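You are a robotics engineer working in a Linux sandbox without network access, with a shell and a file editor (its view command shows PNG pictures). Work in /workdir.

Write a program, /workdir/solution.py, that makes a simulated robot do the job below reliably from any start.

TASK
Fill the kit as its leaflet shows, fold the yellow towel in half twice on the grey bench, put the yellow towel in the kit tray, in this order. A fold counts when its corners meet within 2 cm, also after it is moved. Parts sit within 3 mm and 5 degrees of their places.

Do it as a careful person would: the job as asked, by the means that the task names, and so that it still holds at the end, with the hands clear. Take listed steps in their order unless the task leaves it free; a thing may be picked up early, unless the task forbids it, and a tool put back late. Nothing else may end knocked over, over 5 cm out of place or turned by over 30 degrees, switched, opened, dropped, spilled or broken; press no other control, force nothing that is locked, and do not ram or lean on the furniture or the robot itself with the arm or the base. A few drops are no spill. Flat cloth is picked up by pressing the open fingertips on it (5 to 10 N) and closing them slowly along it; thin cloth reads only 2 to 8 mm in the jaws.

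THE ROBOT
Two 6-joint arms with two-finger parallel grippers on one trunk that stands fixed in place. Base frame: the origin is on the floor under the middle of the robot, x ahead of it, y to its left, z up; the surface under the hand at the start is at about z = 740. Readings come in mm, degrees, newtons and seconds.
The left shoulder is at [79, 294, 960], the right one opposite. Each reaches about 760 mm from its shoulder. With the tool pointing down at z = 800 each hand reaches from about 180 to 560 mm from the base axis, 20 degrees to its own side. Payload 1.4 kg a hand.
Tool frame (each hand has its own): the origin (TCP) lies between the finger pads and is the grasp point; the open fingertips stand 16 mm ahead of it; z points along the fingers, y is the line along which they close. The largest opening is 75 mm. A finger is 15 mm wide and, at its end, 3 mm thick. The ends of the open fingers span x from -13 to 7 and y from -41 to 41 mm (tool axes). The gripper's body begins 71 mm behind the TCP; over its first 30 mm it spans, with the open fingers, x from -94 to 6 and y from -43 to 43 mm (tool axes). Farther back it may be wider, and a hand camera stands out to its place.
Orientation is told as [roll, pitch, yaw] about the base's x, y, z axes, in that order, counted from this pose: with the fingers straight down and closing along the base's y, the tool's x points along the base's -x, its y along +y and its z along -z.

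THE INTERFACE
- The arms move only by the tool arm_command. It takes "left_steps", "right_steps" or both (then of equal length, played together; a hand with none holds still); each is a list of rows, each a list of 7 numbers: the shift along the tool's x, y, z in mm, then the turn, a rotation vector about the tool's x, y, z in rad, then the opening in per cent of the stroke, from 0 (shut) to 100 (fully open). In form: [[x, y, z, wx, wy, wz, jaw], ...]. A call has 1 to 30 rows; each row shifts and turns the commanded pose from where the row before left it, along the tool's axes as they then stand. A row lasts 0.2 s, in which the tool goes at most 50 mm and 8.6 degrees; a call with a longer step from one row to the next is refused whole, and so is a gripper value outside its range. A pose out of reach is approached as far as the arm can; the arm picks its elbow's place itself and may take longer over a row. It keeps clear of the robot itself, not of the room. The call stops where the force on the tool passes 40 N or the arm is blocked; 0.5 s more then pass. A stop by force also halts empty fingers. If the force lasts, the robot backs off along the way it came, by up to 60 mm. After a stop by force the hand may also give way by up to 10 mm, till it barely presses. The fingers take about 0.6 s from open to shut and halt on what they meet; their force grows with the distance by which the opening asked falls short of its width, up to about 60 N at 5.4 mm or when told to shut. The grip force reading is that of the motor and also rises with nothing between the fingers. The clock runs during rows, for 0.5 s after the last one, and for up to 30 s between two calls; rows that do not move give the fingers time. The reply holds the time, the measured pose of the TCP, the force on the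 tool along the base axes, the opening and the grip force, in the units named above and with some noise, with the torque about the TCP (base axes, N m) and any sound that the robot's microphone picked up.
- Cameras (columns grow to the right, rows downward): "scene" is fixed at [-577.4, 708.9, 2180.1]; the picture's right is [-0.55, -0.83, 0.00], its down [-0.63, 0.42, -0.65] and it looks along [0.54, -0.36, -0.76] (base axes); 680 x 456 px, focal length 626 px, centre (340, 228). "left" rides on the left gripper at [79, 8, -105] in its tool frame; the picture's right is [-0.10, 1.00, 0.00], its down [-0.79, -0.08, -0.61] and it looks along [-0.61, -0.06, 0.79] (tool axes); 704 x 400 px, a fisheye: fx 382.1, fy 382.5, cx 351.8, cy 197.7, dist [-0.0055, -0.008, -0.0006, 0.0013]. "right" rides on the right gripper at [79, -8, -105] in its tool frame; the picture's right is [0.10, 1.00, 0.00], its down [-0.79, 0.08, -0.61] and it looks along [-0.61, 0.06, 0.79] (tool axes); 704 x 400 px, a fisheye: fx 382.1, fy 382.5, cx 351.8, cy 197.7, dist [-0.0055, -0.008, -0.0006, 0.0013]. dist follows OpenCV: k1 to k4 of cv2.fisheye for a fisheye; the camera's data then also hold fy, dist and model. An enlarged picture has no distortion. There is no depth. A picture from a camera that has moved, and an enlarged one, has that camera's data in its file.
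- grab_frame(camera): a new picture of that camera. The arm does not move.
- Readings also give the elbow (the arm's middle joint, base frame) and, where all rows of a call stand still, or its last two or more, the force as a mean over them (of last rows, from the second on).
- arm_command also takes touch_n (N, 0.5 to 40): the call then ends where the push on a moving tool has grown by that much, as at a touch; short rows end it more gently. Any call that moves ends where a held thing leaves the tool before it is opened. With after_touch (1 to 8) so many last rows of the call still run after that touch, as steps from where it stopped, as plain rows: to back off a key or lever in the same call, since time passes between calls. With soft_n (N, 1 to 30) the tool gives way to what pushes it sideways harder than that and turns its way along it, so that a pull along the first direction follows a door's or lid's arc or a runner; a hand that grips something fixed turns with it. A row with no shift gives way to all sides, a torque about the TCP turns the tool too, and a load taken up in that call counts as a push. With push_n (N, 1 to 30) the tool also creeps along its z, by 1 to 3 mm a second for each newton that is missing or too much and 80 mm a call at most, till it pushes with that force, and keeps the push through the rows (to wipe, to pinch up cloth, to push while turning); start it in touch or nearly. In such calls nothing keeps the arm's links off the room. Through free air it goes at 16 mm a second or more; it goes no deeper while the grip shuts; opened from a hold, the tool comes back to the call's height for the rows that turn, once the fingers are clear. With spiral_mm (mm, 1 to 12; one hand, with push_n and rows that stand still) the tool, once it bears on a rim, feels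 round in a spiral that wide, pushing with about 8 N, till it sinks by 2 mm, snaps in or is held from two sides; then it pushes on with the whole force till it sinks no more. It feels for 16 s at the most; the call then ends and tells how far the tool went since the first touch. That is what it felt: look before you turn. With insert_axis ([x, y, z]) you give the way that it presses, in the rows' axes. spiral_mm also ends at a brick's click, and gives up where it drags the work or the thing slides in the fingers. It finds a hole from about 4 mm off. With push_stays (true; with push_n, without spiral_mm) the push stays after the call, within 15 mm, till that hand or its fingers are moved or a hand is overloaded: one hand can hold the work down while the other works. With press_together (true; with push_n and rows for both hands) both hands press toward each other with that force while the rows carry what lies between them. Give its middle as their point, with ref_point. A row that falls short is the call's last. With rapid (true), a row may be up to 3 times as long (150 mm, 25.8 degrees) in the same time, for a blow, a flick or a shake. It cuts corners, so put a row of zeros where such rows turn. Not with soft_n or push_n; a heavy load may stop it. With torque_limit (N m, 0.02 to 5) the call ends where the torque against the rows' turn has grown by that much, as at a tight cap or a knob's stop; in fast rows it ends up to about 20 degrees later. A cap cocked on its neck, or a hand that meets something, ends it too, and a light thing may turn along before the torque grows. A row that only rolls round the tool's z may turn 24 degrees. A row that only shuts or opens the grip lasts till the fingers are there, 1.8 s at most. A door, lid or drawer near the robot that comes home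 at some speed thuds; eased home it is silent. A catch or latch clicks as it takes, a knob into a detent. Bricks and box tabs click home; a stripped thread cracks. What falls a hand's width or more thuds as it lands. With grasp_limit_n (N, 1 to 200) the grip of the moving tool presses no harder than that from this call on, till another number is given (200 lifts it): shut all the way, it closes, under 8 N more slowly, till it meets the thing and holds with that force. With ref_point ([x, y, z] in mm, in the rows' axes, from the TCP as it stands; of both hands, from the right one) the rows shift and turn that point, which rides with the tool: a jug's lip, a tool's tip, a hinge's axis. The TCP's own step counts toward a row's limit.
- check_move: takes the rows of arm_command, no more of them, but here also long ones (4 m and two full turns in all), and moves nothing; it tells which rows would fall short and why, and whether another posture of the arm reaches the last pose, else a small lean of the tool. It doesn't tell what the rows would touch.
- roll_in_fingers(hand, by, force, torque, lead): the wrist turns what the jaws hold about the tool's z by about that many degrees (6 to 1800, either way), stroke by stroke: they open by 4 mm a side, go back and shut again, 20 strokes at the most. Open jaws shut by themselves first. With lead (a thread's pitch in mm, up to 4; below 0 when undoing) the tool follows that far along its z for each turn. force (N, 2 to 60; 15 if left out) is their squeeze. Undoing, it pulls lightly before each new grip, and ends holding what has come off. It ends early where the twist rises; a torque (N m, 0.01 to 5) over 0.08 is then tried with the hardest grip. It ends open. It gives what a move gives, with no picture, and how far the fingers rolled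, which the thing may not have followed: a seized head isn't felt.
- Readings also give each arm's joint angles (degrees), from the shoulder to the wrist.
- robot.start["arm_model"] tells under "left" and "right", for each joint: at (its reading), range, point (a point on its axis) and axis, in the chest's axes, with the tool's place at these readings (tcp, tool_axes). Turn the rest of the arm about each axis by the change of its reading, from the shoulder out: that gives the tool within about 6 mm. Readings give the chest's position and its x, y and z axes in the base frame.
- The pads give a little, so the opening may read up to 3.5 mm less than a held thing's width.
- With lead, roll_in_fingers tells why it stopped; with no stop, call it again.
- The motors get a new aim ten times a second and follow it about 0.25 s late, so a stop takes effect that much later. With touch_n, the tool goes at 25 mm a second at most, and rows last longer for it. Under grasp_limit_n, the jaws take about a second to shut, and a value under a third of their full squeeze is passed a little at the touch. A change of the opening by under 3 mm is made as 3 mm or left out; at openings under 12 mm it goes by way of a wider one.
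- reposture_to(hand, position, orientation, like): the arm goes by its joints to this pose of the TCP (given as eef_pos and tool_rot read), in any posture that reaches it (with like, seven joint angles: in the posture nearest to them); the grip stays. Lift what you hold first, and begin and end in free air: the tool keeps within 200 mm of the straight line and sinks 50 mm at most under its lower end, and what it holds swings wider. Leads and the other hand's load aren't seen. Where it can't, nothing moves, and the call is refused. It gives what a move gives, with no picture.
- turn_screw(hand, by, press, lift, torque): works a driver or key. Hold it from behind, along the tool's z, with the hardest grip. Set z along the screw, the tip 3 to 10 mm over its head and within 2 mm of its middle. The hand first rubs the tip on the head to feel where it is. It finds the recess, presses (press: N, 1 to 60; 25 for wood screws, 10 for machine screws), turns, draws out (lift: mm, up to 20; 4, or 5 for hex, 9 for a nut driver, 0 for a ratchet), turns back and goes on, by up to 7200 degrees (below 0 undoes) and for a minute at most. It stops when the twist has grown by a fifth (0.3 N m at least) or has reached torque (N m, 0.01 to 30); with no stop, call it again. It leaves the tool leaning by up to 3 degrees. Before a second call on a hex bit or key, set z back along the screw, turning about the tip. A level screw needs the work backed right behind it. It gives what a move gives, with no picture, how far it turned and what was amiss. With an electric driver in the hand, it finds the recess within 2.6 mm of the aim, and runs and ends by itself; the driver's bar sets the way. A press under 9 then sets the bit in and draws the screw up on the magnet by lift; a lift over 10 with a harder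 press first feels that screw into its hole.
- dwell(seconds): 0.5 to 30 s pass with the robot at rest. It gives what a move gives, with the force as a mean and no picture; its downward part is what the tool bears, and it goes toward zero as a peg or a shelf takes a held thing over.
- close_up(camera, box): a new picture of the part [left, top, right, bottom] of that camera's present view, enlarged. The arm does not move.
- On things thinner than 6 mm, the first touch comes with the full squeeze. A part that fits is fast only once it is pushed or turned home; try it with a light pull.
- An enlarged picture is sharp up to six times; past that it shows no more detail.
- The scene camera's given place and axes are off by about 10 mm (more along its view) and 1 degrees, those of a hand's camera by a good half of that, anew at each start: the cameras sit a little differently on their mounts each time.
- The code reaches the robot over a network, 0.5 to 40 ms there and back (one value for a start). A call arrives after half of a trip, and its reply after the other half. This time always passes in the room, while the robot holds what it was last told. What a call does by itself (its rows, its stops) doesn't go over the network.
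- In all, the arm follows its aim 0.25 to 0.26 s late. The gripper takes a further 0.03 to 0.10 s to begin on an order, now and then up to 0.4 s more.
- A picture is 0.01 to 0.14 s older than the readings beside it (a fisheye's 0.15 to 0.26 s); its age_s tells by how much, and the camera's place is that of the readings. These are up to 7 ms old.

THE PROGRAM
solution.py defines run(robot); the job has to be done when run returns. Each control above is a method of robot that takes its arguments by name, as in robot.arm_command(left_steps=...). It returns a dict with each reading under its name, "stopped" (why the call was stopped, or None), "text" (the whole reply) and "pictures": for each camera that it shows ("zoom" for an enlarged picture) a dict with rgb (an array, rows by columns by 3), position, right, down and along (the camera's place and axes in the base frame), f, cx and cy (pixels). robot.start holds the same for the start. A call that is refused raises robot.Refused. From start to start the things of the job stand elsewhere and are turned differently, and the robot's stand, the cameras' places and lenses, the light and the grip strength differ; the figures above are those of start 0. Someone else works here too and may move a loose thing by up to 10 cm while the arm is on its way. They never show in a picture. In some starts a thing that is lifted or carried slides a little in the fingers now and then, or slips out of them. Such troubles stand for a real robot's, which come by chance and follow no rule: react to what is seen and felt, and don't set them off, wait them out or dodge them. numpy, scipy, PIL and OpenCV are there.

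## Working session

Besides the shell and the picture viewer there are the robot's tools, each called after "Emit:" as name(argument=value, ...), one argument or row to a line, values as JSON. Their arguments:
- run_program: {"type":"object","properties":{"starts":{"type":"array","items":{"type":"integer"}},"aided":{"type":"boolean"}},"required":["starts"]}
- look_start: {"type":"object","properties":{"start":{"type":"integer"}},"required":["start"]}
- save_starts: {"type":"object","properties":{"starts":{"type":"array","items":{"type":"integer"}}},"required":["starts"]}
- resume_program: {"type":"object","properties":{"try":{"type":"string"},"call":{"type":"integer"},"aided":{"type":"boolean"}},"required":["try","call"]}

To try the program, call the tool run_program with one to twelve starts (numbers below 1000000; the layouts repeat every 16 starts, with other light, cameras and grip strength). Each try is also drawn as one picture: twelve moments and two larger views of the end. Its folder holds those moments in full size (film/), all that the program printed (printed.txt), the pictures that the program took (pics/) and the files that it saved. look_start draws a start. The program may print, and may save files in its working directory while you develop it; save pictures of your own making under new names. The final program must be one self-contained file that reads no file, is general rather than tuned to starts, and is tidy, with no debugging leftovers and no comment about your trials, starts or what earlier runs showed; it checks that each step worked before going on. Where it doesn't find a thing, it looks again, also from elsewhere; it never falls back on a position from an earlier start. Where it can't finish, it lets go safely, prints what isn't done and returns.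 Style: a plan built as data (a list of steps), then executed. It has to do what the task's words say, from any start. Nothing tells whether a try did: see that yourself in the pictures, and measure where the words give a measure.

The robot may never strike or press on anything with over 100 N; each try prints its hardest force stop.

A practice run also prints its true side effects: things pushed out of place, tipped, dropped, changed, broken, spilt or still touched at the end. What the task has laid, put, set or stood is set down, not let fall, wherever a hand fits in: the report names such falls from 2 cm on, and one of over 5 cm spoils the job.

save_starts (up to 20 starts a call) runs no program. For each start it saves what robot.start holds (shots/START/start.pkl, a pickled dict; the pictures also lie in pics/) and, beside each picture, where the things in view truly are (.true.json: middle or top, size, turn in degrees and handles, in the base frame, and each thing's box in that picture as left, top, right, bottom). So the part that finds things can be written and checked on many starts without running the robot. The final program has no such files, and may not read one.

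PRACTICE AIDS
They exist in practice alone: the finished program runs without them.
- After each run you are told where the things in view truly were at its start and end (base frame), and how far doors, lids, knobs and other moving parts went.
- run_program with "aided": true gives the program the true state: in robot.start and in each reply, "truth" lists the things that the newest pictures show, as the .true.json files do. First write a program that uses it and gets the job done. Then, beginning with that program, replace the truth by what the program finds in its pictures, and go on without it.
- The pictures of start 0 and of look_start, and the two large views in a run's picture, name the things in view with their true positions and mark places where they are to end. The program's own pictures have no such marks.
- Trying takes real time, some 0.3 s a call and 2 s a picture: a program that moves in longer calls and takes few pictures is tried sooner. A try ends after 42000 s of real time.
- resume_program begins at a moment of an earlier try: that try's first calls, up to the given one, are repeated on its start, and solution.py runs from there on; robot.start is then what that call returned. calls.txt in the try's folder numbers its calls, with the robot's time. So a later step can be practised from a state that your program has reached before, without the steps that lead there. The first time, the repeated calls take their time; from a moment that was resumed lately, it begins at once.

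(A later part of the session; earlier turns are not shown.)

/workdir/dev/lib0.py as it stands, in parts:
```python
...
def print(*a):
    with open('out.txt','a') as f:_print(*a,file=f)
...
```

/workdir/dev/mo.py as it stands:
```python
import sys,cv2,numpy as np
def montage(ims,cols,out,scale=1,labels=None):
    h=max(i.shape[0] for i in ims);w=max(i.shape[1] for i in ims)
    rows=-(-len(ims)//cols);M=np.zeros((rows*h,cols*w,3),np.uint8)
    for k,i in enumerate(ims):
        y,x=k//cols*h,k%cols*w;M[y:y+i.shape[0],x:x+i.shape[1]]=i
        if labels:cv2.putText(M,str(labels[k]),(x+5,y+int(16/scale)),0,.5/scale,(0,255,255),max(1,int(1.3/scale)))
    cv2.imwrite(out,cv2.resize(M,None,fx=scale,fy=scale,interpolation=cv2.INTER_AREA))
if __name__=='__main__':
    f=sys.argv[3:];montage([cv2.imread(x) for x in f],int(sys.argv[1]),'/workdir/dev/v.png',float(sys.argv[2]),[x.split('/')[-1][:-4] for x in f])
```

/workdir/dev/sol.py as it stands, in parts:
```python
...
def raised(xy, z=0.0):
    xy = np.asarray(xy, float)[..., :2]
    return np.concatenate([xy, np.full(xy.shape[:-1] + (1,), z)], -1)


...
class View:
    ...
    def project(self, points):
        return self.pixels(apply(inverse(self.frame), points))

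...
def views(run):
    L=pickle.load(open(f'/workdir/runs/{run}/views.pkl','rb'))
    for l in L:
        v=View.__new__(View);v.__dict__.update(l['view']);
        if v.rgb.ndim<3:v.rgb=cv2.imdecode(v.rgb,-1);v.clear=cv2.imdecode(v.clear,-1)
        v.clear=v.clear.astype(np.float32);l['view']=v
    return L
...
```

```bash
cd /workdir && ls runs | tail -5; df -h /workdir /tmp | cat; du -sh runs; ls -la solution.py; python3 -c "import solution; print(solution.run)"; free -g
```

```text
159_start7
160_start0
161_start0
162_start0
163_start0
Filesystem      Size  Used Avail Use% Mounted on
/dev/vda        252G   17G   65G  21% /
/dev/vda        252G   17G   65G  21% /
12G	runs
-rw-r--r-- 1 agent agent 126487 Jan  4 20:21 solution.py
<function guarded.<locals>.run at 0x7fe41fe8ff60>
               total        used        free      shared  buff/cache   available
Mem:               3           0           3           0           0           3
Swap:              0           0           0
```

Emit:
run_program(
  starts=[32,33,35,36,37,38,39,40,41,42,45,46],
  aided=true,
)

```text
start 32: the program ran to its end; ended at 1508 s after 610 calls; force stops 0; side effects: none; picture: runs/165_start32/film.png
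truly, at the start (base frame, mm): red plum stamp middle [372.0, -189.0, 760.0], turned 6.0 degrees; blue wave stamp middle [398.0, -303.0, 760.0], turned 167.0 degrees; green pine stamp middle [606.0, -168.0, 760.0], turned 37.0 degrees; purple iris stamp middle [316.0, -292.0, 760.0], turned 147.0 degrees; red ink jar middle [464.0, -340.0, 760.0], turned 137.0 degrees; blue ink jar middle [444.0, -231.0, 760.0], turned 59.0 degrees; green ink jar middle [509.0, -223.0, 760.0], turned 87.0 degrees; yellow towel middle [476.0, 320.0, 761.0], its own corners [[503.0, 335.0, 741.0], [512.0, 238.0, 748.0], [498.0, 262.0, 789.0], [377.0, 364.0, 741.0]], 28% lying open; grey bench top [585.0, 180.0, 740.0], turned 90.0 degrees; kit tray top [499.0, -5.0, 745.0], turned 90.0 degrees; kit tray middle [445.0, -5.0, 753.0], turned -90.0 degrees
truly, at the end (base frame, mm): red plum stamp middle [315.0, -277.0, 765.0], turned -91.0 degrees; blue wave stamp middle [315.0, -329.0, 765.0], turned -91.0 degrees; green pine stamp middle [313.0, -381.0, 765.0], turned -91.0 degrees; purple iris stamp middle [312.0, -434.0, 765.0], turned -91.0 degrees; red ink jar middle [365.0, -293.0, 765.0], turned 119.0 degrees; blue ink jar middle [365.0, -356.0, 765.0], turned 131.0 degrees; green ink jar middle [363.0, -421.0, 765.0], turned 11.0 degrees; yellow towel middle [458.0, 76.0, 741.0], its own corners [[331.0, -115.0, 741.0], [640.0, -62.0, 749.0], [587.0, 266.0, 744.0], [277.0, 217.0, 741.0]], 100% lying open; grey bench top [585.0, 180.0, 740.0], turned 90.0 degrees; kit tray top [503.0, -358.0, 745.0], turned 89.0 degrees; kit tray middle [449.0, -358.0, 753.0], turned -91.0 degrees

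start 33: the program ran to its end; ended at 1248 s after 538 calls; force stops 0; side effects: none; picture: runs/165_start33/film.png
truly, at the start (base frame, mm): red plum stamp middle [551.0, -199.0, 760.0], turned -67.0 degrees; blue wave stamp middle [334.0, -167.0, 760.0], turned 156.0 degrees; green pine stamp middle [480.0, -362.0, 760.0], turned -59.0 degrees; purple iris stamp middle [310.0, -283.0, 760.0], turned 82.0 degrees; red ink jar middle [302.0, -226.0, 760.0], turned -63.0 degrees; blue ink jar middle [540.0, -277.0, 760.0], turned -150.0 degrees; green ink jar middle [447.0, -282.0, 760.0], turned 86.0 degrees; yellow towel middle [399.0, 375.0, 759.0], its own corners [[425.0, 394.0, 741.0], [435.0, 286.0, 743.0], [425.0, 311.0, 793.0], [273.0, 464.0, 741.0]], 28% lying open; grey bench top [535.0, 180.0, 740.0], turned 90.0 degrees; kit tray top [449.0, -5.0, 745.0], turned 90.0 degrees; kit tray middle [395.0, -5.0, 753.0], turned -90.0 degrees; kit leaflet middle [724.0, -20.0, 873.0], turned -85.0 degrees
truly, at the end (base frame, mm): red plum stamp middle [264.0, 69.0, 765.0], turned -90.0 degrees; blue wave stamp middle [264.0, 17.0, 765.0], turned -90.0 degrees; green pine stamp middle [264.0, -35.0, 765.0], turned -90.0 degrees; purple iris stamp middle [264.0, -87.0, 765.0], turned -90.0 degrees; red ink jar middle [315.0, 56.0, 765.0], turned -105.0 degrees; blue ink jar middle [315.0, -9.0, 765.0], turned -88.0 degrees; green ink jar middle [315.0, -73.0, 765.0], turned 165.0 degrees; yellow towel middle [453.0, 8.0, 749.0], its own corners [[528.0, 84.0, 746.0], [519.0, 95.0, 747.0], [525.0, 93.0, 749.0], [525.0, 88.0, 757.0]], 27% lying open; grey bench top [535.0, 180.0, 740.0], turned 90.0 degrees; kit tray top [454.0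, -8.0, 745.0], turned 90.0 degrees

start 35: the program ran to its end; ended at 1548 s after 719 calls; force stops 0; side effects: none; picture: runs/165_start35/film.png
truly, at the start (base frame, mm): red plum stamp middle [469.0, -462.0, 760.0], turned 153.0 degrees; blue wave stamp middle [343.0, -427.0, 760.0], turned -110.0 degrees; green pine stamp middle [434.0, -355.0, 760.0], turned -116.0 degrees; purple iris stamp middle [275.0, -371.0, 760.0], turned -157.0 degrees; red ink jar middle [602.0, -404.0, 760.0], turned 125.0 degrees; blue ink jar middle [350.0, -339.0, 760.0], turned 105.0 degrees; green ink jar middle [608.0, -285.0, 760.0], turned 156.0 degrees; yellow towel middle [365.0, 190.0, 760.0], its own corners [[384.0, 218.0, 741.0], [400.0, 116.0, 745.0], [392.0, 127.0, 783.0], [249.0, 248.0, 741.0]], 27% lying open; grey bench top [535.0, 30.0, 740.0], turned 90.0 degrees; kit tray top [449.0, -155.0, 745.0], turned 90.0 degrees; kit tray middle [395.0, -155.0, 753.0], turned -90.0 degrees
truly, at the end (base frame, mm): red plum stamp middle [254.0, -82.0, 765.0], turned -89.0 degrees; blue wave stamp middle [254.0, -135.0, 765.0], turned -89.0 degrees; green pine stamp middle [255.0, -187.0, 765.0], turned -89.0 degrees; purple iris stamp middle [256.0, -239.0, 765.0], turned -89.0 degrees; red ink jar middle [305.0, -95.0, 765.0], turned -155.0 degrees; blue ink jar middle [306.0, -159.0, 765.0], turned 170.0 degrees; green ink jar middle [307.0, -224.0, 765.0], turned -140.0 degrees; yellow towel middle [452.0, -157.0, 749.0], its own corners [[529.0, -87.0, 746.0], [524.0, -77.0, 747.0], [530.0, -78.0, 748.0], [528.0, -82.0, 750.0]], 26% lying open; grey bench top [535.0, 30.0, 740.0], turned 90.0 degrees; kit tray top [446.0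, -157.0, 745.0], turned 91.0 degrees

start 36: the program ran to its end; ended at 1592 s after 684 calls; force stops 0; side effects: none; picture: runs/165_start36/film.png
truly, at the start (base frame, mm): red plum stamp middle [222.0, -255.0, 760.0], turned -29.0 degrees; blue wave stamp middle [512.0, -288.0, 760.0], turned -136.0 degrees; green pine stamp middle [409.0, -389.0, 760.0], turned -167.0 degrees; purple iris stamp middle [223.0, -311.0, 760.0], turned 173.0 degrees; red ink jar middle [353.0, -318.0, 760.0], turned -147.0 degrees; blue ink jar middle [319.0, -389.0, 760.0], turned -154.0 degrees; green ink jar middle [565.0, -317.0, 760.0], turned -4.0 degrees; yellow towel middle [437.0, 305.0, 761.0], its own corners [[471.0, 307.0, 741.0], [433.0, 221.0, 749.0], [431.0, 230.0, 781.0], [374.0, 445.0, 741.0]], 29% lying open; grey bench top [535.0, 80.0, 740.0], turned 90.0 degrees; kit tray top [449.0, -105.0, 745.0], turned 90.0 degrees; kit tray middle [395.0, -105.0, 753.0], turned -90.0 degrees
truly, at the end (base frame, mm): red plum stamp middle [253.0, -32.0, 765.0], turned -88.0 degrees; blue wave stamp middle [254.0, -85.0, 765.0], turned -88.0 degrees; green pine stamp middle [256.0, -137.0, 765.0], turned -88.0 degrees; purple iris stamp middle [258.0, -189.0, 765.0], turned -88.0 degrees; red ink jar middle [305.0, -44.0, 765.0], turned -93.0 degrees; blue ink jar middle [306.0, -109.0, 765.0], turned -46.0 degrees; green ink jar middle [308.0, -173.0, 765.0], turned 90.0 degrees; yellow towel middle [448.0, -109.0, 750.0], its own corners [[526.0, -37.0, 758.0], [523.0, -35.0, 748.0], [521.0, -29.0, 749.0], [522.0, -31.0, 751.0]], 26% lying open; grey bench top [535.0, 80.0, 740.0], turned 90.0 degrees; kit tray top [446.0, -104.0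, 745.0], turned 92.0 degrees

start 37: the program ran to its end; ended at 1922 s after 733 calls; force stops 7, the hardest at 70 N; side effects: none; picture: runs/165_start37/film.png
truly, at the start (base frame, mm): red plum stamp middle [360.0, -205.0, 760.0], turned 173.0 degrees; blue wave stamp middle [273.0, -396.0, 760.0], turned -114.0 degrees; green pine stamp middle [244.0, -330.0, 760.0], turned 126.0 degrees; purple iris stamp middle [524.0, -206.0, 760.0], turned -83.0 degrees; red ink jar middle [461.0, -218.0, 760.0], turned -39.0 degrees; blue ink jar middle [389.0, -298.0, 760.0], turned 16.0 degrees; green ink jar middle [490.0, -306.0, 760.0], turned -45.0 degrees; yellow towel middle [417.0, 367.0, 758.0], its own corners [[447.0, 371.0, 741.0], [404.0, 270.0, 746.0], [405.0, 291.0, 772.0], [363.0, 505.0, 741.0]], 28% lying open; grey bench top [535.0, 130.0, 740.0], turned 90.0 degrees; kit tray top [449.0, -55.0, 745.0], turned 90.0 degrees; kit tray middle [395.0, -55.0, 753.0], turned -90.0 degrees; kit leaflet middle [687.0, 28.0, 873.0], turned -88.0 degrees
truly, at the end (base frame, mm): red plum stamp middle [268.0, -314.0, 765.0], turned -90.0 degrees; blue wave stamp middle [268.0, -366.0, 765.0], turned -90.0 degrees; green pine stamp middle [267.0, -418.0, 765.0], turned -90.0 degrees; purple iris stamp middle [266.0, -470.0, 765.0], turned -90.0 degrees; red ink jar middle [319.0, -328.0, 765.0], turned -132.0 degrees; blue ink jar middle [318.0, -393.0, 765.0], turned -80.0 degrees; green ink jar middle [317.0, -457.0, 765.0], turned 86.0 degrees; yellow towel middle [431.0, 57.0, 743.0], its own corners [[587.0, -105.0, 747.0], [283.0, -99.0, 747.0], [291.0, 225.0, 741.0], [572.0, 225.0, 741.0]], 93% lying open; grey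 bench top [535.0, 130.0, 740.0], turned 90.0 degrees; kit tray top [457.0, -393.0, 745.0], turned 90.0 degrees; kit tray middle [403.0, -393.0, 753.0], turned -90.0 degrees; kit leaflet middle [706.0, 31.0, 873.0], turned -92.0 degrees

start 38: the program ran to its end; ended at 1378 s after 601 calls; force stops 0; side effects: none; picture: runs/165_start38/film.png
truly, at the start (base frame, mm): red plum stamp middle [323.0, -384.0, 760.0], turned 69.0 degrees; blue wave stamp middle [600.0, -374.0, 760.0], turned -72.0 degrees; green pine stamp middle [373.0, -404.0, 760.0], turned 176.0 degrees; purple iris stamp middle [329.0, -480.0, 760.0], turned 167.0 degrees; red ink jar middle [482.0, -445.0, 760.0], turned 16.0 degrees; blue ink jar middle [387.0, -516.0, 760.0], turned 17.0 degrees; green ink jar middle [554.0, -443.0, 760.0], turned 67.0 degrees; yellow towel middle [415.0, 136.0, 760.0], its own corners [[443.0, 154.0, 741.0], [408.0, 50.0, 752.0], [431.0, 61.0, 792.0], [341.0, 261.0, 741.0]], 26% lying open; grey bench top [585.0, -20.0, 740.0], turned 90.0 degrees; kit tray top [499.0, -205.0, 745.0], turned 90.0 degrees; kit tray middle [445.0, -205.0, 753.0], turned -90.0 degrees
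truly, at the end (base frame, mm): red plum stamp middle [307.0, -133.0, 765.0], turned -89.0 degrees; blue wave stamp middle [307.0, -185.0, 765.0], turned -89.0 degrees; green pine stamp middle [307.0, -236.0, 765.0], turned -89.0 degrees; purple iris stamp middle [308.0, -289.0, 765.0], turned -89.0 degrees; red ink jar middle [357.0, -146.0, 765.0], turned 20.0 degrees; blue ink jar middle [359.0, -210.0, 765.0], turned -58.0 degrees; green ink jar middle [359.0, -274.0, 765.0], turned -172.0 degrees; yellow towel middle [490.0, -206.0, 749.0], its own corners [[559.0, -127.0, 746.0], [560.0, -121.0, 747.0], [565.0, -120.0, 750.0], [562.0, -132.0, 752.0]], 26% lying open; grey bench top [585.0, -20.0, 740.0], turned 90.0 degrees; kit tray top [498.0, -208.0, 745.0], turned 91.0 degrees

start 39: the program ran to its end; ended at 1797 s after 722 calls; force stops 0; side effects: none; picture: runs/165_start39/film.png
truly, at the start (base frame, mm): red plum stamp middle [451.0, -370.0, 760.0], turned 154.0 degrees; blue wave stamp middle [568.0, -199.0, 760.0], turned -55.0 degrees; green pine stamp middle [654.0, -255.0, 760.0], turned 27.0 degrees; purple iris stamp middle [410.0, -156.0, 760.0], turned -72.0 degrees; red ink jar middle [733.0, -232.0, 760.0], turned -146.0 degrees; blue ink jar middle [547.0, -281.0, 760.0], turned 126.0 degrees; green ink jar middle [435.0, -262.0, 760.0], turned 105.0 degrees; yellow towel middle [435.0, 380.0, 759.0], its own corners [[459.0, 392.0, 741.0], [424.0, 289.0, 741.0], [448.0, 324.0, 782.0], [360.0, 477.0, 741.0]], 24% lying open; grey bench top [635.0, 180.0, 740.0], turned 90.0 degrees; kit tray top [549.0, -5.0, 745.0], turned 90.0 degrees; kit tray middle [495.0, -5.0, 753.0], turned -90.0 degrees
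truly, at the end (base frame, mm): red plum stamp middle [366.0, -276.0, 765.0], turned -91.0 degrees; blue wave stamp middle [366.0, -328.0, 765.0], turned -91.0 degrees; green pine stamp middle [366.0, -380.0, 765.0], turned -91.0 degrees; purple iris stamp middle [364.0, -433.0, 765.0], turned -90.0 degrees; red ink jar middle [417.0, -291.0, 765.0], turned -141.0 degrees; blue ink jar middle [417.0, -356.0, 765.0], turned 50.0 degrees; green ink jar middle [415.0, -419.0, 765.0], turned 178.0 degrees; yellow towel middle [493.0, 33.0, 742.0], its own corners [[305.0, -94.0, 741.0], [608.0, -162.0, 741.0], [678.0, 159.0, 741.0], [377.0, 232.0, 741.0]], 98% lying open; grey bench top [635.0, 180.0, 740.0], turned 90.0 degrees; kit tray top [555.0, -357.0, 745.0], turned 89.0 degrees; kit tray middle [501.0, -356.0, 753.0], turned -91.0 degrees

start 40: the program ran to its end; ended at 1621 s after 671 calls; force stops 0; side effects: none; picture: runs/165_start40/film.png
truly, at the start (base frame, mm): red plum stamp middle [344.0, -158.0, 760.0], turned 76.0 degrees; blue wave stamp middle [552.0, -302.0, 760.0], turned 144.0 degrees; green pine stamp middle [519.0, -199.0, 760.0], turned -107.0 degrees; purple iris stamp middle [244.0, -331.0, 760.0], turned -58.0 degrees; red ink jar middle [257.0, -247.0, 760.0], turned 100.0 degrees; blue ink jar middle [355.0, -340.0, 760.0], turned -173.0 degrees; green ink jar middle [413.0, -175.0, 760.0], turned 115.0 degrees; yellow towel middle [368.0, 375.0, 763.0], its own corners [[393.0, 387.0, 743.0], [395.0, 290.0, 752.0], [359.0, 301.0, 776.0], [282.0, 473.0, 741.0]], 25% lying open; grey bench top [535.0, 180.0, 740.0], turned 90.0 degrees; kit tray top [449.0, -5.0, 745.0], turned 90.0 degrees; kit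 tray middle [395.0, -5.0, 753.0], turned -90.0 degrees
truly, at the end (base frame, mm): red plum stamp middle [254.0, 66.0, 765.0], turned -88.0 degrees; blue wave stamp middle [256.0, 14.0, 765.0], turned -88.0 degrees; green pine stamp middle [257.0, -38.0, 765.0], turned -88.0 degrees; purple iris stamp middle [259.0, -90.0, 765.0], turned -88.0 degrees; red ink jar middle [306.0, 53.0, 765.0], turned 123.0 degrees; blue ink jar middle [308.0, -11.0, 765.0], turned 92.0 degrees; green ink jar middle [310.0, -75.0, 765.0], turned 81.0 degrees; yellow towel middle [449.0, -5.0, 749.0], its own corners [[518.0, 76.0, 746.0], [527.0, 64.0, 746.0], [524.0, 73.0, 750.0], [520.0, 76.0, 747.0]], 26% lying open; grey bench top [535.0, 180.0, 740.0], turned 90.0 degrees; kit tray top [447.0, -6.0, 745.0], turned 92.0 degrees

start 41: the program ran to its end; ended at 1772 s after 708 calls; force stops 1, the hardest at 42 N; side effects: none; picture: runs/165_start41/film.png
truly, at the start (base frame, mm): red plum stamp middle [506.0, -339.0, 760.0], turned -142.0 degrees; blue wave stamp middle [296.0, -207.0, 760.0], turned 104.0 degrees; green pine stamp middle [530.0, -241.0, 760.0], turned 134.0 degrees; purple iris stamp middle [349.0, -208.0, 760.0], turned -15.0 degrees; red ink jar middle [324.0, -272.0, 760.0], turned -88.0 degrees; blue ink jar middle [428.0, -254.0, 760.0], turned 73.0 degrees; green ink jar middle [313.0, -339.0, 760.0], turned -12.0 degrees; yellow towel middle [367.0, 284.0, 762.0], its own corners [[390.0, 289.0, 741.0], [382.0, 202.0, 741.0], [358.0, 213.0, 796.0], [301.0, 408.0, 741.0]], 28% lying open; grey bench top [535.0, 130.0, 740.0], turned 90.0 degrees; kit tray top [449.0, -55.0, 745.0], turned 90.0 degrees; kit tray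 middle [395.0, -55.0, 753.0], turned -90.0 degrees; kit leaflet middle [728.0, -31.0, 873.0], turned -99.0 degrees
truly, at the end (base frame, mm): red plum stamp middle [263.0, 20.0, 765.0], turned -90.0 degrees; blue wave stamp middle [263.0, -32.0, 765.0], turned -90.0 degrees; green pine stamp middle [263.0, -84.0, 765.0], turned -90.0 degrees; purple iris stamp middle [263.0, -137.0, 765.0], turned -90.0 degrees; red ink jar middle [314.0, 6.0, 765.0], turned -43.0 degrees; blue ink jar middle [315.0, -58.0, 765.0], turned 164.0 degrees; green ink jar middle [314.0, -123.0, 765.0], turned 93.0 degrees; yellow towel middle [462.0, -48.0, 750.0], its own corners [[539.0, 27.0, 747.0], [529.0, 38.0, 746.0], [529.0, 36.0, 763.0], [536.0, 13.0, 750.0]], 27% lying open; grey bench top [535.0, 130.0, 740.0], turned 90.0 degrees; kit tray top [454.0, -58.0, 745.0], turned 90.0 degrees

start 42: the program ran to its end; ended at 1988 s after 769 calls; force stops 0; side effects: none; picture: runs/165_start42/film.png
truly, at the start (base frame, mm): red plum stamp middle [310.0, -403.0, 760.0], turned -28.0 degrees; blue wave stamp middle [598.0, -376.0, 760.0], turned -109.0 degrees; green pine stamp middle [544.0, -471.0, 760.0], turned -115.0 degrees; purple iris stamp middle [427.0, -497.0, 760.0], turned 57.0 degrees; red ink jar middle [487.0, -341.0, 760.0], turned 179.0 degrees; blue ink jar middle [467.0, -406.0, 760.0], turned -47.0 degrees; green ink jar middle [683.0, -385.0, 760.0], turned 134.0 degrees; yellow towel middle [446.0, 258.0, 761.0], its own corners [[474.0, 273.0, 741.0], [459.0, 171.0, 755.0], [434.0, 174.0, 765.0], [379.0, 389.0, 741.0]], 27% lying open; grey bench top [585.0, 30.0, 740.0], turned 90.0 degrees; kit tray top [499.0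, -155.0, 745.0], turned 90.0 degrees; kit tray middle [445.0, -155.0, 753.0], turned -90.0 degrees
truly, at the end (base frame, mm): red plum stamp middle [309.0, -82.0, 765.0], turned -90.0 degrees; blue wave stamp middle [310.0, -133.0, 765.0], turned -89.0 degrees; green pine stamp middle [310.0, -185.0, 765.0], turned -89.0 degrees; purple iris stamp middle [311.0, -238.0, 765.0], turned -89.0 degrees; red ink jar middle [359.0, -96.0, 765.0], turned 105.0 degrees; blue ink jar middle [361.0, -158.0, 765.0], turned -121.0 degrees; green ink jar middle [363.0, -224.0, 765.0], turned 118.0 degrees; yellow towel middle [504.0, -160.0, 750.0], its own corners [[581.0, -92.0, 754.0], [588.0, -96.0, 750.0], [586.0, -88.0, 751.0], [584.0, -87.0, 752.0]], 26% lying open; grey bench top [585.0, 30.0, 740.0], turned 90.0 degrees; kit tray top [500.0, -157.0, 745.0], turned 91.0 degrees

start 45: the program ran to its end; ended at 1859 s after 756 calls; force stops 0; side effects: none; picture: runs/165_start45/film.png
truly, at the start (base frame, mm): red plum stamp middle [718.0, -157.0, 760.0], turned -113.0 degrees; blue wave stamp middle [350.0, -208.0, 760.0], turned 11.0 degrees; green pine stamp middle [687.0, -242.0, 760.0], turned -31.0 degrees; purple iris stamp middle [463.0, -268.0, 760.0], turned -54.0 degrees; red ink jar middle [564.0, -260.0, 760.0], turned 40.0 degrees; blue ink jar middle [495.0, -369.0, 760.0], turned 31.0 degrees; green ink jar middle [362.0, -284.0, 760.0], turned -12.0 degrees; yellow towel middle [428.0, 282.0, 761.0], its own corners [[457.0, 287.0, 741.0], [433.0, 187.0, 755.0], [425.0, 209.0, 794.0], [332.0, 401.0, 741.0]], 28% lying open; grey bench top [585.0, 130.0, 740.0], turned 90.0 degrees; kit tray top [499.0, -55.0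, 745.0], turned 90.0 degrees; kit tray middle [445.0, -55.0, 753.0], turned -90.0 degrees
truly, at the end (base frame, mm): red plum stamp middle [301.0, 17.0, 765.0], turned -88.0 degrees; blue wave stamp middle [303.0, -35.0, 765.0], turned -88.0 degrees; green pine stamp middle [304.0, -87.0, 765.0], turned -88.0 degrees; purple iris stamp middle [306.0, -139.0, 765.0], turned -88.0 degrees; red ink jar middle [353.0, 5.0, 765.0], turned 143.0 degrees; blue ink jar middle [355.0, -60.0, 765.0], turned -23.0 degrees; green ink jar middle [356.0, -124.0, 765.0], turned -47.0 degrees; yellow towel middle [497.0, -41.0, 749.0], its own corners [[569.0, 42.0, 747.0], [570.0, 34.0, 746.0], [571.0, 40.0, 752.0], [568.0, 42.0, 749.0]], 27% lying open; grey bench top [585.0, 130.0, 740.0], turned 90.0 degrees; kit tray top [494.0, -55.0, 745.0], turned 92.0 degrees

start 46: the program ran to its end; ended at 1741 s after 737 calls; force stops 0; side effects: none; picture: runs/165_start46/film.png
truly, at the start (base frame, mm): red plum stamp middle [508.0, -364.0, 760.0], turned 20.0 degrees; blue wave stamp middle [716.0, -202.0, 760.0], turned -113.0 degrees; green pine stamp middle [366.0, -326.0, 760.0], turned -123.0 degrees; purple iris stamp middle [332.0, -246.0, 760.0], turned 19.0 degrees; red ink jar middle [454.0, -298.0, 760.0], turned 61.0 degrees; blue ink jar middle [425.0, -220.0, 760.0], turned 34.0 degrees; green ink jar middle [284.0, -323.0, 760.0], turned 16.0 degrees; yellow towel middle [472.0, 237.0, 761.0], its own corners [[501.0, 253.0, 742.0], [480.0, 156.0, 746.0], [487.0, 171.0, 790.0], [400.0, 325.0, 741.0]], 25% lying open; grey bench top [585.0, 130.0, 740.0], turned 90.0 degrees; kit tray top [499.0, -55.0, 745.0], turned 90.0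 degrees; kit tray middle [445.0, -55.0, 753.0], turned -90.0 degrees
truly, at the end (base frame, mm): red plum stamp middle [304.0, 15.0, 765.0], turned -89.0 degrees; blue wave stamp middle [305.0, -37.0, 765.0], turned -89.0 degrees; green pine stamp middle [306.0, -89.0, 765.0], turned -89.0 degrees; purple iris stamp middle [308.0, -141.0, 765.0], turned -89.0 degrees; red ink jar middle [355.0, 3.0, 765.0], turned 49.0 degrees; blue ink jar middle [357.0, -61.0, 765.0], turned -87.0 degrees; green ink jar middle [358.0, -125.0, 765.0], turned 59.0 degrees; yellow towel middle [499.0, -57.0, 749.0], its own corners [[576.0, 12.0, 746.0], [570.0, 25.0, 746.0], [574.0, 25.0, 747.0], [575.0, 17.0, 760.0]], 26% lying open; grey bench top [585.0, 130.0, 740.0], turned 90.0 degrees; kit tray top [496.0, -57.0, 745.0], turned 91.0 degrees
```

```bash
cd /workdir && ls runs | tail -2 && python3 sm.py '^16[45]'
```

```text
165_start45
165_start46
165_start32 .28 T .37 H252 .39 H172 .37 H290 .44 T .46 H191 .48 H319 .46 H214 .39 T .49 H219 .6 H113 .64 H231 .81 S310x300/30 S312x303/27 S313x334/3 t2493
165_start33 .28 T .45 H241 .78 S273x332/24 S297x332/16 S302x333/14 S299x332/16 S296x334/16 <<352:the towel does not lie flat>> .93 H270 .76 S296x334/9 S295x334/15 S304x337/8 h6/9 F1@453(159x337/3 e6,10) F2@496(100x157/2 e18) TRAY@514(173x157/7 e14) t1359
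165_start35 .27 T .45 H327 .45 H237 .84 S271x320/31 S276x318/25 <<505:the towel does not lie flat>> .83 H264 .85 S296x327/21 S302x329/14 S303x331/13 S306x332/11 S310x331/7 h3/14 F1@639(159x337/4 e2,9) F2@678(92x157/4 e21) TRAY@696(171x158/6 e12) t1698
165_start36 .28 T .54 H182 .38 x H276 .39 H210 .48 T .43 H290 .53 H237 .76 S252x300/16 S66x148/69 S307x272/35 S321x296/24 S332x310/6 h14/6 U h1/7 F1@596(168x312/3 e5,9) F2@639(92x162/6 e23) TRAY@659(161x172/10 e12) t2136
165_start37 .28 T .47 H283 .35 H214 .52 H320 .43 T .58 H277 .5 H204 .73 S269x317/32 S300x333/35 STOP@502: S302x333/44 STOP@514: S295x329/40 <<520:the towel does not lie flat>> .88 H265 .73 STOP@559: S260x348/22 S312x330/12 S313x331/16 STOP@595: S312x334/20 S313x333/20 <<618:the towel does not lie flat>> .98 H263 .89 S306x336/23 STOP@662: S313x333/22 STOP@675: S312x334/28 STOP@688: S312x333/34 <<697:the towel does not lie flat>> .95 H264 .91 t2512
165_start38 .26 T .52 H308 .45 H199 .39 H287 .47 T .47 H242 .65 H228 .85 S309x329/5 h1/4 F1@516(156x341/10 e11,30) F2@560(99x159/4 e18) TRAY@579(169x162/7 e13) t1844
165_start39 .25 T .4 H296 .38 H222 .4 H239 .4 T .31 T .51 H224 .81 S276x315/24 S311x331/8 h119/8 U U <<553:the towel's corners cannot be reached>> .84 H299 .56 H260 .77 S261x324/23 S308x326/27 S308x330/127 <<661:the towel does not lie flat>> .69 H233 .76 S303x327/12 S308x328/5 t2458
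165_start40 .26 T .54 H254 .61 H233 .71 H255 .73 S265x318/29 S294x319/28 FLIP H253 <<420:the towel does not lie flat>> .71 H263 .74 S224x322/26 S228x321/19 S224x325/18 S230x332/16 <<499:the towel does not lie flat>> .72 H264 .86 S311x333/7 h7/15 F1@588(158x336/5 e4,8) F2@630(123x158/4 e25) TRAY@648(166x157/4 e15) t2070
165_start41 .27 T .56 H266 .7 H264 .86 S308x336/7 h1/1 F1@358(157x343/25 e13,21) <<359:the towel's corners do not meet>> .49 H296 .41 H235 .48 H258 .51 T .58 H213 .83 H268 .79 S305x332/12 S317x336/12 S316x336/10 S314x334/10 STOP@568: S314x334/10 h3/1 F1@621(154x341/9 e11,29) F2@667(299x155/9 e22) TRAY@686(174x158/7 e26) t2584
165_start42 .28 T .44 H170 .53 H135 .77 H250 .92 S330x312/11 S331x313/9 FLIP H238 <<391:the towel does not lie flat>> .7 H240 .82 S292x310/18 S298x312/6 S296x312/12 FLIP H243 <<491:the towel does not lie flat>> .75 H252 .94 S324x315/11 S328x316/5 h16/4 U h5/5 F1@682(165x317/5 e4,7) F2@727(82x164/4 e18) TRAY@745(156x168/8 e9) t2477
165_start45 .29 T .46 H194 .54 H204 .74 H264 .9 S311x334/14 S311x330/15 S309x332/9 FLIP H247 <<447:the towel does not lie flat>> .67 H264 .71 H258 .75 S241x328/26 S253x331/14 S266x330/10 Rb S285x330/14 <<558:the towel does not lie flat>> .88 H259 .86 S297x329/13 S311x332/7 h1/17 F1@667(158x338/3 e4,6) F2@712(338x155/3 e20) TRAY@730(169x159/6 e9) t2487
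165_start46 .25 T .5 H230 .86 S299x321/18 S311x334/20 S308x333/16 S308x332/17 <<436:the towel does not lie flat>> .97 H266 .9 S285x326/26 S270x319/21 S308x333/20 S308x336/22 S309x334/23 <<537:the towel does not lie flat>> .97 H268 .82 S309x336/14 S311x335/10 S312x335/8 h4/10 F1@655(156x333/3 e7,13) F2@697(111x156/7 e25) TRAY@715(170x160/6 e16) t1924
```

```bash
cd /workdir; grep -h "heights" runs/165*/out.txt | cut -c1-190; echo; grep -B3 "STOP" runs/165_start37/out.txt runs/165_start41/out.txt -h | grep -B3 "STOP.*force\|STOP.*blocked" | grep "smooth\|STOP" | grep -v "left the tool" | cut -c1-210
```

```text
431: heights [5.5 -1.5 0. 0.8] [1.2 1.1 1.1 1.1] [[138., 243.], [-158., 177.]] [[208,-86,1],[-86,-152,2],[-159,177,1],[140,242,9]]
615: heights [0.5 -2.2 3.4 0.] [1.6 1.6 1.6 1.6] [[-141., 74.], [165., 18.]] [[162,20,3],[-139,73,14],[-82,398,1],[227,346,1]]
526: heights [2. 0. -0.6 13.9] [0.6 0.5 0.5 0.5] [[178., 348.], [-144., 268.]] [[176,351,6],[243,50,1],[-73,-38,1],[-146,269,6]]
571: heights [0. 0.1 -4. 1.1] [1.7 1.7 1.6 1.7] [[189., 336.], [-133., 264.]] [[189,339,7],[231,44,1],[-64,-42,1],[-136,266,5]]
494: heights [-0.4 0. 1.4 0.9] [1.7 1.7 1.7 1.7] [[-141., 92.], [167., 73.]] [[168,70,4],[-145,90,1],[-120,422,1],[190,405,2]]
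491: heights [-58. 0. 119.2 88.] [1.1 1.1 1.6 1.6] [[-159., -159.], [149., -119.]] [[-164,-162,1],[148,-115,2],[107,215,1],[-201,170,8]]
564: heights [1.2 0. -3.2 6.9] [1.6 1.6 1.6 1.6] [[-154., -108.], [155., -142.]] [[-150,-108,3],[157,-144,4],[193,191,1],[-109,221,15]]
336: heights [0. 1.1 0.6 -2.7] [1. 1. 1. 1.] [[221., 251.], [-81., 314.]] [[153,-78,1],[-152,-10,1],[-80,316,1],[212,251,1]]
594: heights [-3.5 0. 1.7 2.6] [1.1 1.1 1.1 1.2] [[172., 326.], [-134., 258.]] [[235,5,1],[-61,-68,1],[-135,257,1],[174,323,1]]
564: heights [0. 15.8 4.9 -0.4] [0.7 0.7 0.8 0.8] [[-144., 43.], [182., 79.]] [[151,396,4],[179,88,1],[-141,42,1],[-180,356,1]]
657: heights [0. 5.4 2.4 -0.7] [1.3 1.3 1.3 1.3] [[-144., 51.], [186., 86.]] [[155,397,5],[187,88,1],[-141,51,1],[-178,368,1]]
643: heights [0. 0.7 -0.8 1.1] [0.9 0.9 1.2 1.2] [[176., 249.], [-135., 268.]] [[-156,-67,5],[156,-88,1],[176,248,1],[-125,259,17]]
631: heights [-2. 3.6 1.3 0.] [1.7 1.7 1.8 1.8] [[-154., -77.], [158., -65.]] [[150,-65,7],[-149,-80,1],[-169,257,4],[145,268,10]]

496: smooth ['l', -38, 45, 0, 'r', 132, 0, 0] 34
502: STOP stopped in row 11 left hand: the force on the tool passed its limit at 60 N the readings are from after the stop; the commanded pose is now the measured one
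508: smooth ['l', -39, 45, 0, 'r', 131, 0, 0] 43
514: STOP stopped in row 11 left hand: the force on the tool passed its limit at 48 N the readings are from after the stop; the commanded pose is now the measured one
554: smooth ['r', -43, 0, 0, 'l', -43, 33, 0] 65
559: STOP stopped in row 15 left hand: the force on the tool passed its limit at 46 N the readings are from after the stop; the commanded pose is now the measured one
590: smooth ['r', -52, 0, 0, 'l', -52, 45, 0] 16
595: STOP stopped in row 23 left hand: the force on the tool passed its limit at 40 N the readings are from after the stop; the commanded pose is now the measured one
657: smooth ['l', -39, 42, 0, 'r', -49, 0, 0] 25
662: STOP stopped in row 14 left hand: the force on the tool passed its limit at 41 N the readings are from after the stop; the commanded pose is now the measured one
670: smooth ['l', -39, 42, 0, 'r', -49, 0, 0] 23
675: STOP stopped in row 14 left hand: the force on the tool passed its limit at 41 N the readings are from after the stop; the commanded pose is now the measured one
683: smooth ['l', -38, 45, 0, 'r', -48, 0, 0] 22
688: STOP stopped in row 11 left hand: the force on the tool passed its limit at 70 N the readings are from after the stop; the commanded pose is now the measured one
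562: smooth ['l', 55, 0, 0, 'r', 45, 42, 0] 16
568: STOP stopped in row 26 right hand: the force on the tool passed its limit at 42 N the readings are from after the stop; the commanded pose is now the measured one
```

```bash
cd /workdir/dev && cat v6.py; cat > v7.py <<'E'
import sys,os
exec(open('/workdir/dev/sol.py').read())
from mo import montage
ims=[];lab=[]
for a in sys.argv[4:]:
    s,ns=a.split(':');r=f'{sys.argv[1]}_start{s}';V=[l for l in views(r) if l['tag']=='towel']
    for n in ns.split(','):
        k=max(i for i,l in enumerate(V) if l['n']<=int(n));j=k
        while j>0 and 'shape' not in V[j-1]:j-=1
        for l in V[j:k+1][:int(os.environ.get('M',2))]:
            v=l['view'];im=np.ascontiguousarray(v.rgb[...,::-1])
            if 'shape' in V[k]:cv2.polylines(im,[np.int32(v.project(raised(V[k]['shape'],2)))],True,(255,0,0),1)
            ims.append(im);lab.append(f"s{s} {l['n']} ({k-j+1})")
montage(ims,int(sys.argv[2]),'v.png',float(sys.argv[3]),lab)
E
cd ..; grep -h " shape " runs/165_start36/out.txt | grep "66. 148" | cut -c1-60;  grep -h " shape " runs/165_start39/out.txt | tail -12| cut -c1-150; grep -h " shape " runs/165_start46/out.txt | sed -n '4,15p' | cut -c1-150
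```

```text
import sys,os
exec(open('/workdir/dev/sol.py').read())
from mo import montage
# args: regex, from-step, to-step, cols, scale
ims=[];lab=[];a,b,cols=map(int,sys.argv[2:5])
for r in sorted(os.listdir('/workdir/runs')):
    if not re.search(sys.argv[1],r):continue
    K=[(int(l.split(':')[0]),int(l.split()[3])) for l in open(f'../runs/{r}/out.txt') if 'CP next' in l]
    n0=max([n for n,k in K if k==a] or [0]);n1=min([n for n,k in K if n>n0 and not a<=k<=b] or [9999]);L=[l for l in views(r) if l['tag'] in('snap','close','slant') and n0-1<=l['n']<=n1]
    if len(sys.argv)>6:L=[L[i] for i in eval(sys.argv[6]) if -len(L)<=i<len(L)]
    for l in L[:cols]:
        im=l['view'].rgb[...,::-1];k=min(600/im.shape[1],400/im.shape[0]);im=cv2.resize(im,None,fx=k,fy=k,interpolation=cv2.INTER_AREA)[:400,:600];o=np.zeros((400,600,3),np.uint8);o[:im.shape[0],:im.shape[1]]=im;ims.append(o);lab.append(f"s{r[9:]} {l['n']}")
    while len(ims)%cols:ims.append(0*ims[0]);lab.append('')
montage(ims,cols,'v.png',float(sys.argv[5]),lab)
472: shape 0.11 [145. 197.] -176 [66. 148.] 69 [[173,271,10]
536: shape 0.12 [-113. -90.] -32 [206. 103.] 49 [[-163,-154,1],[149,-109,2],[106,219,1],[-195,167,1]]
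553: shape 0.84 [123. 7.] -31 [329. 308.] 62 [[184,-214,1],[259,5,1],[63,224,1],[-94,-37,1]]
561: shape 0.84 [122. 7.] -31 [332. 311.] 66 [[184,-214,1],[259,5,1],[63,224,1],[-94,-37,1]]
584: shape 0.56 [60. 54.] -138 [276. 318.] 114 [[60,-155,1],[-24,114,1],[73,223,1],[-135,53,1]]
612: shape 0.77 [-12. 71.] 14 [255. 332.] 44 [[-95,-120,1],[145,-61,1],[73,263,1],[-166,202,7]]
627: shape 0.8 [-43. 90.] 14 [261. 324.] 23 [2, -8, 5, 15] [[-146,-94,1],[142,-28,1],[44,278,1],[-191,225,6]]
643: shape 0.92 [-58. 78.] 18 [308. 326.] 27 [-1, 4, 1, 18] [[-158,-130,1],[140,-28,1],[40,281,1],[-218,193,-1]]
661: shape 0.77 [-42. 70.] 19 [308. 330.] 127 [[-134,-139,1],[164,-40,1],[51,275,1],[-226,170,-30]]
669: shape 0.69 [-40. 68.] 19 [311. 333.] 123 [[-134,-139,1],[164,-40,1],[51,275,1],[-226,170,-30]]
693: shape 0.76 [-21. 68.] 171 [253. 328.] 27 [10, 7, 1, 29] [[-175,-75,1],[60,-97,1],[115,218,2],[-119,245,1]]
708: shape 0.94 [1. 40.] 167 [303. 327.] 12 [14, -3, 8, 1] [[-179,-79,1],[113,-157,1],[174,164,1],[-112,241,1]]
720: shape 0.96 [-3. 41.] 167 [308. 328.] 5 [5, -1, 2, 3] [[-190,-89,1],[113,-157,1],[183,164,1],[-118,237,1]]
397: shape 0.89 [-1. 116.] 1 [299. 321.] 18 [20, -8, 8, -2] [[152,-55,4],[-107,-25,1],[-167,267,10],[138,276,11]]
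410: shape 0.96 [4. 130.] 0 [311. 334.] 20 [15, -1, 3, 0] [[158,-38,6],[-119,-32,1],[-154,300,5],[156,293,11]]
423: shape 0.96 [18. 146.] 0 [308. 333.] 16 [10, 2, 0, 0] [[170,-22,7],[-108,-20,1],[-138,311,6],[172,308,11]]
436: shape 0.96 [19. 148.] 0 [308. 332.] 17 [16, 3, 2, 3] [[171,-20,6],[-113,-18,1],[-135,314,6],[175,309,11]]
443: shape 0.97 [20. 149.] 0 [308. 332.] 18 [8, 3, 2, 2] [[171,-20,6],[-113,-18,1],[-135,314,6],[175,309,11]]
472: shape 0.9 [-18. 90.] -176 [292. 332.] 24 [-4, 1, 1, 23] [[116,-64,9],[-152,-90,1],[-176,246,8],[122,262,14]]
487: shape 0.87 [12. 51.] -171 [285. 326.] 26 [3, -2, 2, 23] [[144,-102,9],[-98,-135,1],[-154,198,5],[137,222,13]]
501: shape 0.83 [33. 35.] -172 [270. 319.] 21 [4, -14, 6, 3] [[176,-115,13],[-75,-144,1],[-145,173,7],[144,206,13]]
514: shape 0.96 [48. 58.] -169 [308. 333.] 20 [-1, 2, 3, 3] [[205,-81,14],[-70,-138,1],[-138,191,6],[168,247,13]]
527: shape 0.97 [51. 61.] -169 [308. 336.] 22 [-1, 0, 2, 6] [[205,-78,14],[-70,-132,1],[-134,198,6],[174,254,10]]
537: shape 0.96 [50. 64.] -169 [309. 334.] 23 [2, -1, 3, 18] [[207,-77,12],[-70,-131,1],[-136,199,4],[174,254,10]]
545: shape 0.97 [51. 64.] -169 [308. 335.] 13 [0, -1, 3, 10] [[207,-77,12],[-70,-131,1],[-136,199,4],[174,254,10]]
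```

```bash
cd /workdir/dev && M=1 python3 v7.py 165 3 0.85 46:423,514,537 36:472 39:485,491,661 37:618,697 41:359,580,621
```

```text
(no output)
```

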